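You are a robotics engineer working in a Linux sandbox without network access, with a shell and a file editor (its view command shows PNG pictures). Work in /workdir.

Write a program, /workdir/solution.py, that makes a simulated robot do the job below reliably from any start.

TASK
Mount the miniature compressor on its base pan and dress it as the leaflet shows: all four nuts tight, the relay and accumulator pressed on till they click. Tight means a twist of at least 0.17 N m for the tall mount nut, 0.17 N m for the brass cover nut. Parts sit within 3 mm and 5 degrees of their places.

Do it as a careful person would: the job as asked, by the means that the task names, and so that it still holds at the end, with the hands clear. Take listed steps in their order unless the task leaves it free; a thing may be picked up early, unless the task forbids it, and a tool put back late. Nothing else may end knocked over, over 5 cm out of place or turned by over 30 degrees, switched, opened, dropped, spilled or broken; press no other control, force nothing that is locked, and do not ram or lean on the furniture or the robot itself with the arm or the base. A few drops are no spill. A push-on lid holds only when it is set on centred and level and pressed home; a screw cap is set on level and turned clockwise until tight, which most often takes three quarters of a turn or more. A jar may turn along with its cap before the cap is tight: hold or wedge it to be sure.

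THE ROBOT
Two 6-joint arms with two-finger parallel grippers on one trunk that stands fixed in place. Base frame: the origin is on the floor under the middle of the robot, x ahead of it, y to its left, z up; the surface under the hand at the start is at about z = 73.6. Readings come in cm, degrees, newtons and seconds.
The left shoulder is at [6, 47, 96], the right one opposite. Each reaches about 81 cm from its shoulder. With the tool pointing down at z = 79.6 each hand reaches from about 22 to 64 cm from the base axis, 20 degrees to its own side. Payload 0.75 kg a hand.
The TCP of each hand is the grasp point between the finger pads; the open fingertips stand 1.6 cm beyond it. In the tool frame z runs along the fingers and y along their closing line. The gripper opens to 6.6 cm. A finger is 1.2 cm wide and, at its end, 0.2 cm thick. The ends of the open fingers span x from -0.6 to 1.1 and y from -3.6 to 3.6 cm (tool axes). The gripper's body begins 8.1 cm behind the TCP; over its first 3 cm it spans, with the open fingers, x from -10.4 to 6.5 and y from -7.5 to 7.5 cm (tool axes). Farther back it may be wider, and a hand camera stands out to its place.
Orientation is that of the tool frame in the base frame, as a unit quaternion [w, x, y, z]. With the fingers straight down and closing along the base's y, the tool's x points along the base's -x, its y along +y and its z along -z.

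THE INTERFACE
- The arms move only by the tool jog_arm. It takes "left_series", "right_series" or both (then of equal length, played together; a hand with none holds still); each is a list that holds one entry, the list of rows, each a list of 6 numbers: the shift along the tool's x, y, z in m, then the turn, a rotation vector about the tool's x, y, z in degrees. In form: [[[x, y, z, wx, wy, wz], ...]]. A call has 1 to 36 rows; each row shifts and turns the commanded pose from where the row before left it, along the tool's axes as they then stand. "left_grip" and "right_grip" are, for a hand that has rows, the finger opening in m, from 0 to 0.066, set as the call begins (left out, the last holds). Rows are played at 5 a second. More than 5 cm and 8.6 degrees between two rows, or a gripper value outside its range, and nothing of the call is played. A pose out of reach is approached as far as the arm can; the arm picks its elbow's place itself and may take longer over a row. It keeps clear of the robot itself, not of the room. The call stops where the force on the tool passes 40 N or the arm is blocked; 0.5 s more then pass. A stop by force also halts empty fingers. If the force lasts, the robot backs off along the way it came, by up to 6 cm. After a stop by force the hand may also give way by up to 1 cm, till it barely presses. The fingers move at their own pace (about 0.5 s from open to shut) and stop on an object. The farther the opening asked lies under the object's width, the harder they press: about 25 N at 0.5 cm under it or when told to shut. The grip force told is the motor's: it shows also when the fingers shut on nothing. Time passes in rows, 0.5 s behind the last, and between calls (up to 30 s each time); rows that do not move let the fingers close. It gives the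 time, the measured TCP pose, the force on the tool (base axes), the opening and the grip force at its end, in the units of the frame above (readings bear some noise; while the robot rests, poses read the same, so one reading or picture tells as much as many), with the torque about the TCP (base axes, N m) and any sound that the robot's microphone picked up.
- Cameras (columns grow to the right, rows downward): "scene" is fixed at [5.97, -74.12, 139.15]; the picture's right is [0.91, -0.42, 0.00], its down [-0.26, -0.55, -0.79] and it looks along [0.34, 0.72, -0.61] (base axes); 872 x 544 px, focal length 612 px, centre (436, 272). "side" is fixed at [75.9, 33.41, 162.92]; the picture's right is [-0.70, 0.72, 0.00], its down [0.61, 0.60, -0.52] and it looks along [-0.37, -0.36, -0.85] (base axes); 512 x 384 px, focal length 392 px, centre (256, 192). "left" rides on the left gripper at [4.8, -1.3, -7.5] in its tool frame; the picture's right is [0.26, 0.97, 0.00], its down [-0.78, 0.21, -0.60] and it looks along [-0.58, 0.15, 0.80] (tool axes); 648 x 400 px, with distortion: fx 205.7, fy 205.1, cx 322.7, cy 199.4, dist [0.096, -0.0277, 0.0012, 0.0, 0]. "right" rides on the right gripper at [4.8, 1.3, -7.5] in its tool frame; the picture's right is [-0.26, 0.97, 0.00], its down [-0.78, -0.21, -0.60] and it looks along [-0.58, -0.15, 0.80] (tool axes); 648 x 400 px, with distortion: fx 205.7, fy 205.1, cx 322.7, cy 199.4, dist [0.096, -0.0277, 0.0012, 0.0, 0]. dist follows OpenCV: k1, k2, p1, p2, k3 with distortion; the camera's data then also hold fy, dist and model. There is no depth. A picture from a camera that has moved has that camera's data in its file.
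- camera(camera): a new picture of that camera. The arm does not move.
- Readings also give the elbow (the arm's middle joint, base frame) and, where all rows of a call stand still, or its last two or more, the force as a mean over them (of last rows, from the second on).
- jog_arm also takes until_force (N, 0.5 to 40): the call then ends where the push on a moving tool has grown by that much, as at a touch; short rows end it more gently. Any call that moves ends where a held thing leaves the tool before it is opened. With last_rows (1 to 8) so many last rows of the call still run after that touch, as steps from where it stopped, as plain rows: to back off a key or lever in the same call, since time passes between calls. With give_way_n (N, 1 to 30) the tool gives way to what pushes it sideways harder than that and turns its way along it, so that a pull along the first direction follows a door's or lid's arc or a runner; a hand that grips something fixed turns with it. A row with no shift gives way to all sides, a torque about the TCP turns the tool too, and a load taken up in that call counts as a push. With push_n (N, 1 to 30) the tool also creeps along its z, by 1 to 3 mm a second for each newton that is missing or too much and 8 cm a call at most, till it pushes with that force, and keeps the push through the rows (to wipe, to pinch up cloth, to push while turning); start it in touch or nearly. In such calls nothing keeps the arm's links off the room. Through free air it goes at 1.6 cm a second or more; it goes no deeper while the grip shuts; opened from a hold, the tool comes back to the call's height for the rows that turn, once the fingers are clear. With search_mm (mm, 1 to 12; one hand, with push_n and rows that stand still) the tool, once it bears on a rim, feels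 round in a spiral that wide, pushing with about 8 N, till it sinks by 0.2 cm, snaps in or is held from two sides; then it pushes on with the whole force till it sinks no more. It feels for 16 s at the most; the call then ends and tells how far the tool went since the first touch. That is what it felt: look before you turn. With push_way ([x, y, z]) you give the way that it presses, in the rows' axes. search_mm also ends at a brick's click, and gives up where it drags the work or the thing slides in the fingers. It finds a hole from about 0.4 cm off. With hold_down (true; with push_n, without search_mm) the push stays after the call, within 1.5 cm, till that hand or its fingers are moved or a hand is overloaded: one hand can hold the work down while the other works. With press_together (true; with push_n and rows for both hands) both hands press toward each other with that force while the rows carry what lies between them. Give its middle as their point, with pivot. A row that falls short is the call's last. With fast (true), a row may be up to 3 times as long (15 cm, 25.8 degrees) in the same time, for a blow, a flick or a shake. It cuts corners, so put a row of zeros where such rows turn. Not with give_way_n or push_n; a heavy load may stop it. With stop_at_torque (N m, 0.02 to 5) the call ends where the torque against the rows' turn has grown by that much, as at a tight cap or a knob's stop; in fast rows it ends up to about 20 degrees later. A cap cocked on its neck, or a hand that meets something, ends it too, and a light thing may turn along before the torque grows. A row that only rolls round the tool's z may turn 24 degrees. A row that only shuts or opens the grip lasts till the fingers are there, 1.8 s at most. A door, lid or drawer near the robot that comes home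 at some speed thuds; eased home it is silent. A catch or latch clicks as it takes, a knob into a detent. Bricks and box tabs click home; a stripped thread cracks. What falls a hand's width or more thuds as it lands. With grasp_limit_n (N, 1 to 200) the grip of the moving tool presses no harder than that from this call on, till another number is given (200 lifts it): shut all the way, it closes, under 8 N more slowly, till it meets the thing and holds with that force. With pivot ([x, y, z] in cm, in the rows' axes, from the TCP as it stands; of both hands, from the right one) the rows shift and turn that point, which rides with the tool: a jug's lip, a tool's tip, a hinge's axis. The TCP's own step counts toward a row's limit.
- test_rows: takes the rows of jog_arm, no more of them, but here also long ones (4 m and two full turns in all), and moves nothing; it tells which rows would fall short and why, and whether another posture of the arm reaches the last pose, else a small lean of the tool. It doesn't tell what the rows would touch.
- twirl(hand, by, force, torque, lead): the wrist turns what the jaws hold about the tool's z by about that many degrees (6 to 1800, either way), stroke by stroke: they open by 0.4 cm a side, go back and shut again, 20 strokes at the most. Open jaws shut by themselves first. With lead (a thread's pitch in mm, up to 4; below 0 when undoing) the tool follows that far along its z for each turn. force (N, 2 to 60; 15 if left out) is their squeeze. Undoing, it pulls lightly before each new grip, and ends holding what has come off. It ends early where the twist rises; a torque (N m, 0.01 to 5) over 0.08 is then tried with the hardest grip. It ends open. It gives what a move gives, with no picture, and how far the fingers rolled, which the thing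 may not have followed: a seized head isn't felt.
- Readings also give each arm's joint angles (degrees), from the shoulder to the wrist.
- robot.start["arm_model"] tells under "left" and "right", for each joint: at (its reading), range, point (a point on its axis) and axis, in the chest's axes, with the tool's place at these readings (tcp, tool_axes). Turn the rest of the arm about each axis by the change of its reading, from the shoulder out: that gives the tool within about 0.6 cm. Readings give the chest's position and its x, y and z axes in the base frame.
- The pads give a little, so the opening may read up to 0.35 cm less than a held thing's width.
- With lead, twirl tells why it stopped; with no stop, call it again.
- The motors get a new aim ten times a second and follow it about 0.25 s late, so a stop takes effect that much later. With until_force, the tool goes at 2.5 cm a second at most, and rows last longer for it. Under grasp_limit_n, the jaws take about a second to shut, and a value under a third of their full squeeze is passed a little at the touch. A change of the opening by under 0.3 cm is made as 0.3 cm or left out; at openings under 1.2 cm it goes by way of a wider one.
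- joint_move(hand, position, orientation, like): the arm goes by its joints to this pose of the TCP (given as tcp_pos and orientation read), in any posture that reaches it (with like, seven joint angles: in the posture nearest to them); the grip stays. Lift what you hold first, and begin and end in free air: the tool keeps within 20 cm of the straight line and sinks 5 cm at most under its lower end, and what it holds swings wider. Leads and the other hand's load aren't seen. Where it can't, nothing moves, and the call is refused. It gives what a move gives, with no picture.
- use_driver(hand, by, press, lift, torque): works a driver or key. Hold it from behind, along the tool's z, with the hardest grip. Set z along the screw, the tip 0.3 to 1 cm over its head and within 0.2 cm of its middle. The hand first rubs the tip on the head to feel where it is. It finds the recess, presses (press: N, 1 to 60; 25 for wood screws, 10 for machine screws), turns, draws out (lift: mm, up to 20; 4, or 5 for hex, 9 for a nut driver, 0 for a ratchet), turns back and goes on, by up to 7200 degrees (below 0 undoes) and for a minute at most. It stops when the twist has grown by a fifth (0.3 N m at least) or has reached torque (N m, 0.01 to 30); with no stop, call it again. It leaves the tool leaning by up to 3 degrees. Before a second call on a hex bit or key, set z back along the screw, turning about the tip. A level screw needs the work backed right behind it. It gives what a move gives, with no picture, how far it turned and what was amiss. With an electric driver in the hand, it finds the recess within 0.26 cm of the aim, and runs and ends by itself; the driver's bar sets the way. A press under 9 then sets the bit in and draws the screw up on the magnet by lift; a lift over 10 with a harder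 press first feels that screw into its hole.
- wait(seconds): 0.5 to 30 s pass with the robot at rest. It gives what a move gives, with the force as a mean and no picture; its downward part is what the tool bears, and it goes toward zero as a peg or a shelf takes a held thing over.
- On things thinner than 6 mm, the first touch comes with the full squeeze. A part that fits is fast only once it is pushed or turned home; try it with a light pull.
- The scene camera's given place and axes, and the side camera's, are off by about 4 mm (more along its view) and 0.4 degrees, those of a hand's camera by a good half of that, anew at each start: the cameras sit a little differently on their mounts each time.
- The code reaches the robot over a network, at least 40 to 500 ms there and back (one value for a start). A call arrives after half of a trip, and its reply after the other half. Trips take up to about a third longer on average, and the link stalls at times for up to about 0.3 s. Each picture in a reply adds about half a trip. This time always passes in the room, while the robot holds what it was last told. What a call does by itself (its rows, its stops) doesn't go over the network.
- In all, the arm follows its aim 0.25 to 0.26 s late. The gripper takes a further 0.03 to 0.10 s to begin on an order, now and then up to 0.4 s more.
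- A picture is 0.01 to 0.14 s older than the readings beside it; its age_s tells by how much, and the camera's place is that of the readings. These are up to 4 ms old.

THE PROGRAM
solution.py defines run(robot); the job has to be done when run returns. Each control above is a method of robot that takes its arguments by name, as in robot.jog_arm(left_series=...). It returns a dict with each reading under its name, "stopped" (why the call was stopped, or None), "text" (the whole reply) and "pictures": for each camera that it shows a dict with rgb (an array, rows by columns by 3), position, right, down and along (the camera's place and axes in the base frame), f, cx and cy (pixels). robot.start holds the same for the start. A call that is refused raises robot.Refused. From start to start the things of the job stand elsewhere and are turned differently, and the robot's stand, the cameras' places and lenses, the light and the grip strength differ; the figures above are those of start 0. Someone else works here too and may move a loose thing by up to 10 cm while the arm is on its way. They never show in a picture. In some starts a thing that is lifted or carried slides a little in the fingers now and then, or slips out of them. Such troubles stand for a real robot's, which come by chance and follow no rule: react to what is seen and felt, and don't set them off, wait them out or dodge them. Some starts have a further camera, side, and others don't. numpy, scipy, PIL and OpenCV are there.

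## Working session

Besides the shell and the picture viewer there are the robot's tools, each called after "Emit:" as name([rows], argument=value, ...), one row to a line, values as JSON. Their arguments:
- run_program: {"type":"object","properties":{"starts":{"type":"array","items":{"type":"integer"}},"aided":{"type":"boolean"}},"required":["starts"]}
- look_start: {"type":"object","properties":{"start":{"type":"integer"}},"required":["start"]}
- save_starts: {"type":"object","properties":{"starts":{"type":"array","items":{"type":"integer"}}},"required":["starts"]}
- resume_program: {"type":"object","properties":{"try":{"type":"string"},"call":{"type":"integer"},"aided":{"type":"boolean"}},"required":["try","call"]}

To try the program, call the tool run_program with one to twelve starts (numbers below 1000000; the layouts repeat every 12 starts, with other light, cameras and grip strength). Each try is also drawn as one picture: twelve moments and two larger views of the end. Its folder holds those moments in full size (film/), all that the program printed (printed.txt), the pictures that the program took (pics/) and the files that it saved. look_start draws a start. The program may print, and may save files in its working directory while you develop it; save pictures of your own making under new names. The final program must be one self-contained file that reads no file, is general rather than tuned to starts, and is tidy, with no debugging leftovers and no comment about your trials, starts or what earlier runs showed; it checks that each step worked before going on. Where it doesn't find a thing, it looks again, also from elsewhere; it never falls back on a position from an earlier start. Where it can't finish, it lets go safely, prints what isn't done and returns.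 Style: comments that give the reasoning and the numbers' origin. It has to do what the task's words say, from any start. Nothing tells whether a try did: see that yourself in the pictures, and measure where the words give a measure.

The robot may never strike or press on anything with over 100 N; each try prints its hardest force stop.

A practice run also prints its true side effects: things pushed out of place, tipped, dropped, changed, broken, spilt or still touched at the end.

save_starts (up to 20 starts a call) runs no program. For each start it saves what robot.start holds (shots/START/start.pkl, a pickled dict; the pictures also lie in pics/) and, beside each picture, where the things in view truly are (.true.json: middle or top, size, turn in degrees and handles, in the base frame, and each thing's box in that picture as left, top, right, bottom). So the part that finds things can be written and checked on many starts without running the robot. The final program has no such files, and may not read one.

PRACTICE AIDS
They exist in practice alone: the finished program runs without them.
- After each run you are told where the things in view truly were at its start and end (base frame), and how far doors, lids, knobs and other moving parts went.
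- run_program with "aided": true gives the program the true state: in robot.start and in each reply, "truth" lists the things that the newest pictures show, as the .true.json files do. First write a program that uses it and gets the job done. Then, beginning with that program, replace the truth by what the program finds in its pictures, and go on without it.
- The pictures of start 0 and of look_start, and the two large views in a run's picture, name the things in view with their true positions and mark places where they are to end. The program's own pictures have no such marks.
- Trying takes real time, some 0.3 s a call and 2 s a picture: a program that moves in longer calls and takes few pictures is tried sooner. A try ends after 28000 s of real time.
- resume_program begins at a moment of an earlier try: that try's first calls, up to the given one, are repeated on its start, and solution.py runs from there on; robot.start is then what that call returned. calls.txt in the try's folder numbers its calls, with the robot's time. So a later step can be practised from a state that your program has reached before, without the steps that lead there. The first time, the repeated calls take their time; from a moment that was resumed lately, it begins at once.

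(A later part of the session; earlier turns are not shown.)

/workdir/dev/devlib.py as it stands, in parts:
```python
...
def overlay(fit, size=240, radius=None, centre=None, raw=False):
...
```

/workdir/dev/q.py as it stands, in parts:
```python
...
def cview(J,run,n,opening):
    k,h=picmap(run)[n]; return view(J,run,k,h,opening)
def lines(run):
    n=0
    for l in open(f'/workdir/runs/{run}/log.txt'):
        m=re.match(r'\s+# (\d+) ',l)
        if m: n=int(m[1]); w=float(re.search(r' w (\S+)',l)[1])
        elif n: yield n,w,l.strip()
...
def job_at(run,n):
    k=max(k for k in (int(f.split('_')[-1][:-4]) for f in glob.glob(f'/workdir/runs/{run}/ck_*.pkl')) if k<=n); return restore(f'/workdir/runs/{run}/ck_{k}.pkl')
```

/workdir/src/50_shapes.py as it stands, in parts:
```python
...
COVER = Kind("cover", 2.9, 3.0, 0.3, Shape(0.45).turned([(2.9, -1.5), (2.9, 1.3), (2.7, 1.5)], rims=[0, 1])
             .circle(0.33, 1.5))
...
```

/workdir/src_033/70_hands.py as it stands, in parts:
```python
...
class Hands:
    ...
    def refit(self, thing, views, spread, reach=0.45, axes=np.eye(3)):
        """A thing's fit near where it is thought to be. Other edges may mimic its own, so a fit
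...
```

```bash
cd /workdir && for d in runs/03[23]_start*; do r=$(basename $d); ./lq $r | awk '/LEG brass.*goal/{p=1} /pulled|TROUBLE/{p=0} p' | grep -E "refit compr|lowered|turned" | cut -c1-150 | sed "s/^/$r/"; ./lq $r | grep "MOUNTED cover"; done; for d in runs/033_start*; do r=$(basename $d); ./lq $r | awk '/LEG tall.*goal/{p=1} /pulled|TROUBLE/{p=0} p' | grep -E "lowered" | cut -d']' -f1 | tr '\n' ' '; echo; done
cat > dev/t2.py <<'EOF'
from q import *
S.log=lambda *a:0; S.snap=lambda f:0; ims=[]
for d in sorted(glob.glob('/workdir/runs/03[23]_start*')):
    run=os.path.basename(d); on=False
    for n,w,l in lines(run):
        if l.startswith('LEG'): on='brass' in l and 'goal' in l
        if on and l.startswith('refit compr') and w<3:
            J=job_at(run,n); v=cview(J,run,n+1,w); cover=[p for p in J.room.parts if p.kind is COVER][0]
            fit=J.refit(cover,[v],[0.06, 0.06, 0.02, 0.05, 0.05, 0.3]); print(run,fit.T[:3,3]-cover.at,f'{fit.support:.2f}',fit.count,'|',l); ims+=overlay(fit,300)
        if on and l.startswith('centre'): print('      ',l); on=False
ims+=[0*ims[0]]*(-len(ims)%5)
cv2.imwrite('/workdir/v/a.png',np.vstack([np.hstack(ims[i:i+5]) for i in range(0,len(ims),5)][-2:]))
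EOF
cd dev; python3 t2.py
```

```text
032_start12 refit compressor [ 0.06 0.06 -0. ] [-0.01 0.01 0.04] 0.53 37 snap167
032_start12 lowered [0.08 0.02 0.64] [ 3. 1.7 10.1] TRUE [42.7, -8.6, 90.1] y-138 t0
032_start12 turned [-0.04 0.03 0.58] [4.6 3.7 0. ] [-0.1 0.19 0.02] TRUE [42.7, -8.6, 90.0] y-94 t0
MOUNTED cover [42.05 -8.44 87.21] TRUE [42.7, -8.5, 87.2] y-74 t0
032_start15 refit compressor [0.03 0.01 0. ] [0. 0. 0.03] 0.47 35 snap180
032_start15 lowered [0.08 0. 0.53] [-2.8 -3.4 13.9] TRUE [45.0, -13.0, 89.8] y99 t0
032_start15 turned [-0.07 0.02 0.45] [-2. -2.1 -3.5] [ 0.11 -0.14 0.01] TRUE [45.1, -13.0, 89.7] y140 t0
MOUNTED cover [ 44.92 -12.96 86.8 ] TRUE [45.0, -13.0, 86.9] y170 t0
032_start16 refit compressor [0.13 0. 0. ] [-0.01 0. 0.1 ] 0.48 49 snap146
032_start16 lowered [-0.12 0.32 0.53] [ 2.6 1.8 13.9] TRUE [49.8, -15.1, 90.3] y-13 t2
032_start16 turned [-0.09 0. 0.46] [-3.5 -1.4 -7.9] [ 0.01 -0.24 -0.02] TRUE [49.8, -15.4, 90.0] y37 t0
MOUNTED cover [ 49.9 -15.59 87.03] TRUE [49.9, -15.3, 87.2] y159 t0
032_start19 refit compressor [ 0. -0.04 -0. ] [0. 0. 0.09] 0.48 38 snap166
032_start19 lowered [ 0.05 -0.03 0.48] [-1.2 -0.2 9.5] TRUE [49.1, -14.7, 89.8] y-13 t0
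032_start19 turned [-0.01 0.06 0.42] [ 2.1 0.9 -2.2] [-0.05 0.13 -0.04] TRUE [49.1, -14.7, 89.8] y28 t0
MOUNTED cover [ 49.5 -15.16 86.99] TRUE [49.2, -14.8, 87.0] y177 t0
032_start20 refit compressor [0.02 0. 0. ] [-0. 0. 0.16] 0.48 35 snap185
032_start20 lowered [-0.02 0.01 0.55] [ 1.6 1.5 12.2] TRUE [43.4, -9.2, 89.5] y-115 t0
032_start20 turned [-0.06 0.03 0.49] [ 0.2 -0.6 -1.7] [-0.14 -0.02 -0.05] TRUE [43.4, -9.2, 89.4] y-70 t0
MOUNTED cover [43.48 -9.33 86.52] TRUE [43.4, -9.2, 86.6] y2 t0
032_start21 refit compressor [0.08 0.02 0. ] [-0. -0. 0.09] 0.50 42 snap145
032_start21 lowered [-0. 0.02 0.58] [ 0. -0.3 6.7] TRUE [37.3, -4.5, 89.4] y47 t0
032_start21 turned [-0.03 0.01 0.51] [-0.8 -1.1 -5.1] [ 0.2 -0.04 -0.03] TRUE [37.3, -4.5, 89.3] y90 t0
MOUNTED cover [37.24 -4.49 86.4 ] TRUE [37.4, -4.4, 86.5] y-130 t0
032_start22 refit compressor [0.07 0.09 0. ] [ 0. -0. 0.13] 0.42 47 snap157
032_start22 lowered [0.1 0.11 0.8 ] [ 1.6 1.9 10.6] TRUE [46.4, -10.0, 89.5] y18 t1
032_start22 turned [-0.07 -0.09 0.65] [ 0.2 0.4 -1.1] [0.03 0.11 0.03] TRUE [46.2, -10.2, 89.3] y47 t0
MOUNTED cover [ 45.35 -10.13 86.46] TRUE [46.3, -10.1, 86.4] y134 t0
033_start24 refit compressor [ 0.02 -0.02 0. ] [ 0. -0. 0.08] 0.44 41 snap168
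033_start24 lowered [-0.01 0. 0.44] [-2.6 -2.3 6.5] TRUE [43.0, -8.3, 90.8] y-122 t0
033_start24 turned [ 0.01 -0.03 0.37] [4.1 4.1 3.8] [-0.19 0.13 -0.01] TRUE [43.0, -8.3, 90.7] y-80 t0
MOUNTED cover [42.39 -8.13 87.85] TRUE [43.0, -8.3, 87.9] y-60 t0
033_start25 refit compressor [ 0.01 -0.11 -0. ] [-0. 0. -0.14] 0.50 63 snap172
033_start25 lowered [ 0.13 -0.21 0.6 ] [ 0.7 -2.1 11.2] TRUE [44.0, 12.1, 89.4] y-35 t0
033_start25 turned [0.14 0.17 0.49] [ 1.9 -1.5 3. ] [0.1 0.16 0.04] TRUE [44.0, 12.1, 89.3] y26 t0
MOUNTED cover [44.29 11.79 86.18] TRUE [44.0, 12.0, 86.5] y-5 t0
033_start26 refit compressor [0.07 0.01 0. ] [-0. 0. 0.13] 0.43 30 snap171
033_start26 lowered [0.06 0.01 0.56] [ 0.3 -0.5 11. ] TRUE [45.8, -14.4, 89.7] y-153 t0
033_start26 turned [-0.06 -0.02 0.52] [-2.7 -0.8 -5.7] [ 0.15 -0.11 -0.01] TRUE [45.8, -14.4, 89.6] y-105 t0
MOUNTED cover [ 46.19 -14.39 86.91] TRUE [45.9, -14.4, 86.8] y112 t0
033_start28 refit compressor [0.07 0.02 0.17] [-0.22 -0.15 -0.51] 0.42 155 snap150
033_start28 refit compressor [ 0.16 -0.12 0. ] [-0. 0. 0.02] 0.46 49 snap154
033_start28 lowered [0.01 0.04 0.5 ] [ 1.5 3.1 10. ] TRUE [48.9, -16.5, 90.1] y-74 t0
033_start28 turned [-0.06 0.1 0.44] [-0.6 0.1 -1.2] [ 0.12 -0.18 -0.04] TRUE [48.9, -16.5, 90.0] y-21 t0
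MOUNTED cover [ 48.96 -16.65 87. ] TRUE [49.0, -16.5, 87.2] y172 t0
033_start29 refit compressor [0.01 0.06 0.08] [-0.04 0.13 0.37] 0.40 164 snap158
033_start29 refit compressor [ 0.04 -0.11 -0. ] [-0. 0. -0.04] 0.47 66 snap162
033_start29 lowered [ 0.01 -0.11 0.53] [ 1.4 -1.1 7.3] TRUE [43.0, 10.0, 91.0] y63 t0
033_start29 turned [0.03 0.06 0.44] [ 1.1 -1.6 -4.8] [ 0.1 0.08 -0.04] TRUE [43.0, 10.0, 90.9] y109 t0
MOUNTED cover [43.63 9.89 88.38] TRUE [43.1, 10.1, 88.1] y-135 t0
033_start31 refit compressor [ 0.02 -0. 0. ] [0. 0. 0.08] 0.41 35 snap156
033_start31 lowered [0.11 0.04 0.55] [0.8 0.3 6.3] TRUE [48.9, -15.0, 90.9] y18 t0
033_start31 turned [0.01 0.1 0.49] [-5.4 -4.7 -9.8] [ 0.08 -0.19 -0.02] TRUE [48.9, -15.0, 90.8] y59 t0
MOUNTED cover [ 49.26 -15.39 87.95] TRUE [48.9, -15.0, 88.0] y-93 t0
033_start32 refit compressor [0.03 0.02 0. ] [ 0. 0. -0.08] 0.42 41 snap198
033_start32 lowered [ 0. -0.02 0.55] [-0.4 -1. 13.6] TRUE [43.2, -9.3, 89.7] y-169 t0
033_start32 turned [-0.03 -0.05 0.52] [-1.1 -0.6 -3.2] [ 0.15 -0.03 0. ] TRUE [43.2, -9.3, 89.6] y-127 t0
MOUNTED cover [43.26 -9.35 86.73] TRUE [43.3, -9.2, 86.8] y7 t0
033_start33 refit compressor [0.02 0.03 0. ] [-0. -0. 0.06] 0.46 44 snap140
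033_start33 lowered [0.05 0.01 0.54] [-0.2 0. 8.7] TRUE [37.3, -4.2, 90.1] y173 t0
033_start33 turned [-0.02 -0.02 0.45] [ 3.4 4.5 -1.2] [-0.17 0.06 0.02] TRUE [37.3, -4.2, 90.1] y-146 t0
MOUNTED cover [37.23 -4.24 87.1 ] TRUE [37.4, -4.1, 87.3] y-131 t0
033_start34 refit compressor [0.04 0.01 0. ] [-0. 0. 0.06] 0.39 37 snap156
033_start34 lowered [0.1 0.03 0.5 ] [-3.3 -2.2 6.5] TRUE [46.2, -10.3, 90.3] y34 t0
033_start34 turned [-0.07 0.09 0.46] [2. 1.5 0.9] [-0.07 -0.03 -0.05] TRUE [46.2, -10.2, 90.2] y83 t0
MOUNTED cover [ 45.31 -10.16 87.5 ] TRUE [46.3, -10.2, 87.4] y-7 t0
033_start35 refit compressor [ 0.13 -0.13 0. ] [-0. 0. 0.06] 0.49 59 snap220
033_start35 lowered [ 0.13 -0.23 0.79] [ 0.4 -0.4 7.7] TRUE [48.6, 18.0, 89.6] y-67 t6
033_start35 turned [-0.08 0.23 0.77] [-2.8 0.9 -1.3] [-0.13 -0.08 0.02] TRUE [48.2, 18.3, 89.6] y-40 t2
MOUNTED cover [48.9 18.73 86.45] TRUE [48.5, 18.2, 86.5] y-99 t0
 lowered [0.05 0.01 0.38  lowered [0.17 0.2 0.71  lowered [0.01 0.04 0.35 
 lowered [ 0.07 -0.11 0.64  lowered [ 0.04 -0. 0.6   lowered [ 0. -0.16 0.56 
 lowered [ 0.05 -0. 0.57  lowered [-0.04 0.01 0.49  lowered [-0.05 0.01 0.37 
 lowered [-0.01 0.03 0.52  lowered [0.09 0.05 0.6   lowered [ 0.05 -0.01 0.57 
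 lowered [ 0.13 -0.01 0.61  lowered [-0.02 -0.03 0.4   lowered [ 0.03 -0.07 0.59 
 lowered [ 0.01 -0.04 0.63  lowered [ 0.01 -0.03 0.53  lowered [0.02 0.01 0.61 
 lowered [-0.05 0.02 0.74  lowered [0.07 0.04 0.75  lowered [0.25 0.42 0.8   lowered [0.1 0.06 0.54 
 lowered [ 0.13 -0.01 0.79  lowered [ 0.02 -0.01 0.76  lowered [0.03 0. 0.54 
 lowered [0.05 0.1 0.44  lowered [-0.03 0.02 0.63  lowered [-0.07 -0. 0.28 
 lowered [0.07 0.09 0.6   lowered [-0.02 -0.02 0.57  lowered [0.07 0.06 0.57 
 lowered [0.03 0.06 0.66  lowered [0.04 0.06 0.64  lowered [-0.02 0.02 0.76 
 lowered [ 0. -0.03 0.51  lowered [ 0.07 -0.01 0.45  lowered [-0.02 0.02 0.58 
032_start12 [ 0.05  0.12 -0.  ] 0.54 57 | refit compressor [ 0.06  0.06 -0.  ] [-0.01  0.01  0.04] 0.53 37 snap167
       centre [ 0.   -0.04  0.47] TRUE [42.7, -8.6, 90.0] y-95 t0
032_start15 [-0.13 -0.07  0.  ] 0.57 45 | refit compressor [0.03 0.01 0.  ] [0.   0.   0.03] 0.47 35 snap180
       centre [-0.04 -0.01  0.42] TRUE [45.1, -13.0, 89.7] y138 t0
032_start16 [ 0.07  0.02 -0.  ] 0.47 65 | refit compressor [0.13 0.   0.  ] [-0.01  0.    0.1 ] 0.48 49 snap146
       centre [-0.02 -0.    0.47] TRUE [49.8, -15.4, 90.0] y36 t0
032_start19 [ 0.02 -0.03 -0.  ] 0.48 58 | refit compressor [ 0.   -0.04 -0.  ] [0.   0.   0.09] 0.48 38 snap166
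       centre [-0.06 -0.01  0.38] TRUE [49.1, -14.7, 89.8] y28 t0
032_start20 [ 0.02  0.03 -0.  ] 0.56 61 | refit compressor [0.02 0.   0.  ] [-0.    0.    0.16] 0.48 35 snap185
       centre [-0.03  0.01  0.47] TRUE [43.4, -9.2, 89.4] y-70 t0
032_start21 [ 0.01  0.07 -0.  ] 0.49 58 | refit compressor [0.08 0.02 0.  ] [-0.   -0.    0.09] 0.50 42 snap145
       centre [-0.05  0.01  0.48] TRUE [37.3, -4.5, 89.3] y91 t0
032_start22 [ 0.03  0.06 -0.  ] 0.49 57 | refit compressor [0.07 0.09 0.  ] [ 0.   -0.    0.13] 0.42 47 snap157
       centre [-0.03 -0.03  0.56] TRUE [46.2, -10.2, 89.3] y48 t0
033_start24 [-0.02 -0.02 -0.  ] 0.41 48 | refit compressor [ 0.02 -0.02  0.  ] [ 0.   -0.    0.08] 0.44 41 snap168
       centre [-0.   -0.    0.35] TRUE [43.0, -8.3, 90.7] y-80 t0
033_start25 [ 0.05 -0.05 -0.  ] 0.51 64 | refit compressor [ 0.01 -0.11 -0.  ] [-0.    0.   -0.14] 0.50 63 snap172
       centre [-0.03 -0.    0.41] TRUE [44.0, 12.1, 89.3] y25 t0
033_start26 [ 0.04  0.06 -0.  ] 0.46 61 | refit compressor [0.07 0.01 0.  ] [-0.    0.    0.13] 0.43 30 snap171
       centre [-0.01  0.    0.42] TRUE [45.8, -14.4, 89.6] y-103 t0
033_start28 [ 0.06 -0.   -0.  ] 0.50 63 | refit compressor [ 0.16 -0.12  0.  ] [-0.    0.    0.02] 0.46 49 snap154
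       centre [ 0.03 -0.05  0.36] TRUE [48.9, -16.5, 90.0] y-23 t0
033_start29 [0.12 0.03 0.  ] 0.57 60 | refit compressor [ 0.04 -0.11 -0.  ] [-0.    0.   -0.04] 0.47 66 snap162
       centre [-0.04 -0.08  0.4 ] TRUE [43.0, 10.0, 90.9] y110 t0
033_start31 [-0.03  0.01  0.  ] 0.41 47 | refit compressor [ 0.02 -0.    0.  ] [0.   0.   0.08] 0.41 35 snap156
       centre [-0.02  0.01  0.47] TRUE [48.9, -15.0, 90.8] y59 t0
033_start32 [ 0.07  0.07 -0.  ] 0.57 61 | refit compressor [0.03 0.02 0.  ] [ 0.    0.   -0.08] 0.42 41 snap198
       centre [-0.05 -0.    0.44] TRUE [43.2, -9.3, 89.6] y-131 t0
033_start33 [ 0.07  0.06 -0.  ] 0.58 62 | refit compressor [0.02 0.03 0.  ] [-0.   -0.    0.06] 0.46 44 snap140
       centre [-0.01 -0.02  0.46] TRUE [37.3, -4.2, 90.1] y-148 t0
033_start34 [ 0.03  0.02 -0.  ] 0.48 59 | refit compressor [0.04 0.01 0.  ] [-0.    0.    0.06] 0.39 37 snap156
       centre [-0.1  -0.01  0.47] TRUE [46.2, -10.3, 90.2] y79 t0
033_start35 [ 0.07 -0.06 -0.  ] 0.52 64 | refit compressor [ 0.13 -0.13  0.  ] [-0.    0.    0.06] 0.49 59 snap220
       centre None TRUE [-50.6, -142.2, 0.4] y35 t41
```

```bash
cd /workdir && W=170 ./lq 033_start31 1105 1180 | grep -v "lower "; for d in runs/033_start*; do r=$(basename $d); ./lq $r | awk '/^LEG/{k=$2} /^ hold/{h=1;next} h&&/refit (pan|compr)/{print k, $(NF-1)} {h=0}'; done | sort -k1,1 -k2,2n | awk '{a[$1]=a[$1]" "$2} END{for(k in a)print k,a[k]}'
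```

```text
INSPECT protector [ 22.81 -36.29 76.01] [-0.25 -0.23 0.06] 176.88 0.66 53.40 snap112 TRUE [22.6, -36.1, 75.8] y17 t0
LEG protector [ 22.8 -36.29 76.23] right [ 0.17 0. -0.98] goal [ 48.83 -16.84 87.44] [ 0. -0. 1.] cpu 93.87
 refit compressor [-0. -0.02 -0.07] [-0.05 0.06 -0.16] 0.59 683 snap113
 refit protector [-0.11 0.02 -0. ] [-0.01 -0.02 -0. ] 0.70 54 snap114
 take miss [-0.08 -0.02 0.08]
# 1128 j r 4 {'grasp_limit_n': 200, 'right_grip': 0.0} 2521.50 [22.98, -35.83, 77.94] F [0.9, 0.2, 0.5] w 1.57 26.10 
 refit protector [-0.02 0.03 0.22] [ 0.31 -1.32 0.06] 0.48 44 snap115
 hold False [ 23.13 -35.94 78.28] 1.21 TRUE [23.2, -35.7, 77.9] y17 t1
 refit protector [-0.05 0. 0.14] [ 0.36 -1.09 0.07] 0.54 43 snap116
 hold False [ 49. -17.45 90.44] 0.72 TRUE [48.8, -16.9, 89.9] y63 t1
 refit compressor [ 0.01 -0.01 -0. ] [-0. -0. 0.09] 0.60 78 snap117
 above [0.15 0.03 1.13] TRUE [48.8, -16.3, 88.1] y63 t1
 stuck [0.15 0.03 1.13] [6.8 5.8 8.7] TRUE [48.8, -16.3, 88.1] y63 t1
# 1135 j r 2 {'push_n': 9, 'search_mm': 2.5, 'push_way': [-0.169, 0.000, 0.985]} 2542.00 [48.59, -16.39, 89.52] F [-5.6, -4.7, -4.5] w 1.57 26.40 stopped in row 2 (right 
 lowered [-0.12 -0.33 0.53] [-1.6 -1.4 -2.8] TRUE [48.6, -16.6, 87.5] y64 t7
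 refit protector [ 0.34 0.15 -0.53] [-0.2 1.09 -0.03] 0.56 42 snap118
 hold False [ 48.6 -17.3 89.24] 0.84 TRUE [48.5, -16.6, 88.8] y64 t7
 refit compressor [-0. -0.03 -0. ] [ 0. -0. 0.06] 0.56 93 snap119
 above [ 0.01 -0.02 1.33] TRUE [48.8, -16.2, 88.3] y63 t7
 stuck [-0.21 -0.12 0.92] [-6.4 -4.8 9.5] TRUE [48.5, -16.3, 88.0] y64 t8
# 1147 j r 2 {'push_n': 9, 'search_mm': 2.5, 'push_way': [-0.174, -0.006, 0.984]} 2562.30 [48.59, -16.39, 89.71] F [-1.5, -0.1, 1.7] w 1.57 26.30 stopped in row 2 (right 
 lowered [-0.27 -0.41 0.72] [ 1.6 0.7 -0.7] TRUE [48.5, -16.5, 87.8] y64 t18
 refit protector [-0.08 -0.03 -0.19] [-0.07 -4.49 0. ] 0.50 38 snap120
 hold True [ 48.51 -17.18 88.84] 3.03 TRUE [48.3, -16.6, 89.1] y64 t17
 refit compressor [ 0.01 -0.01 -0. ] [-0. -0. 0.06] 0.59 102 snap121
 above [0.01 0.02 1.16] TRUE [48.6, -16.3, 88.7] y64 t14
 stuck [0.04 0.01 0.38] [-3.3 -1.5 7.6] TRUE [48.6, -16.3, 88.0] y65 t15
# 1158 j r 2 {'push_n': 9, 'search_mm': 2.5, 'push_way': [-0.245, -0.002, 0.969]} 2592.20 [48.42, -16.52, 89.37] F [8.7, 3.9, 10.5] w 1.57 25.80 | the right tool went sin
 lowered [-0.18 -0.4 -0.03] [2. 3.2 3.3] TRUE [48.4, -16.7, 87.7] y64 t23
 press 10 [-0.07 -0.21 -0.04] [-1.1 -1.4 9.7] False
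 press 14 [-0.05 -0.2 -0.05] [-0.6 -1.1 13.8] False
 press 18 [ 0. -0.14 -0.08] [-0.7 -1.1 18.5] False
 refit protector [-0.02 -0.37 -0.13] [ 2.97 -2.47 0. ] 0.57 40 snap122
 refit compressor [ 0.01 0.02 -0.02] [-0. 0.01 0.22] 0.49 534 snap123
 confirm [-0.02 -0.18 0.36] 17.77 0.51 38.45 snap124
TROUBLE the protector does not sit in its place 
compressor  35 40 40 40 40 50 53 55 56 57 66 69 180 183 184 186 188 200 204 206 210 211 218 219
tall  10 11 13 16 18 19 20 20 33 46 47 47 48 50 53 54 54 56 56 59 60 62 63 65 72 75 79 79 81 81 81 84 92 97 110 121 132
relay  62 69 73 73 89 125 130 150 152 153 156 158
red  24 36 44 45 46 47 49 50 53 55 55 56 58 59 60 65 67 71 79 79 80 86 86 87 87 88 88 88 91 92 99 106 107 109 110 119 120
rubber  46 53 53 54 55 55 56 58 58 59 60 62 66 68 72 77 87 88 89 91 92 95 95 98 102 109 109 110 113 120 122 133 136 139 141 144 144 145 151 152 157
protector  78 79 82 85 85 91 93 93 95 102 147 148 179
cover  7 8 8 8 17 50 56 57 57 57
accumulator  60 73 123 124 132 132 133 136 147 150 153 157 170
brass  30 35 37 41 41 44 49 59 63 66
```

```bash
cd /workdir && ls runs/033_start35 | head -40; python3 - <<'EOF'
import cv2,numpy as np,glob
ims=[]
for r in ('033_start35','033_start25','033_start29','033_start30'):
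    for n in (2,4):
        fs=sorted(glob.glob(f'/workdir/runs/{r}/pics/0[0-9][0-9]_left.png'))
        ims.append(cv2.imread(fs[n//2]))
cv2.imwrite('/workdir/v/a.png',np.vstack([np.hstack(ims[i:i+2]) for i in range(0,8,2)]))
EOF
```

```text
calls.txt
ck_1414.pkl
ck_1506.pkl
ck_1541.pkl
ck_1662.pkl
ck_1819.pkl
ck_1936.pkl
ck_2123.pkl
ck_2167.pkl
ck_2227.pkl
ck_2278.pkl
ck_375.pkl
ck_447.pkl
ck_46.pkl
ck_501.pkl
ck_731.pkl
ck_910.pkl
close
film
film.png
log.txt
pics
printed.txt
snap
solution.py
```

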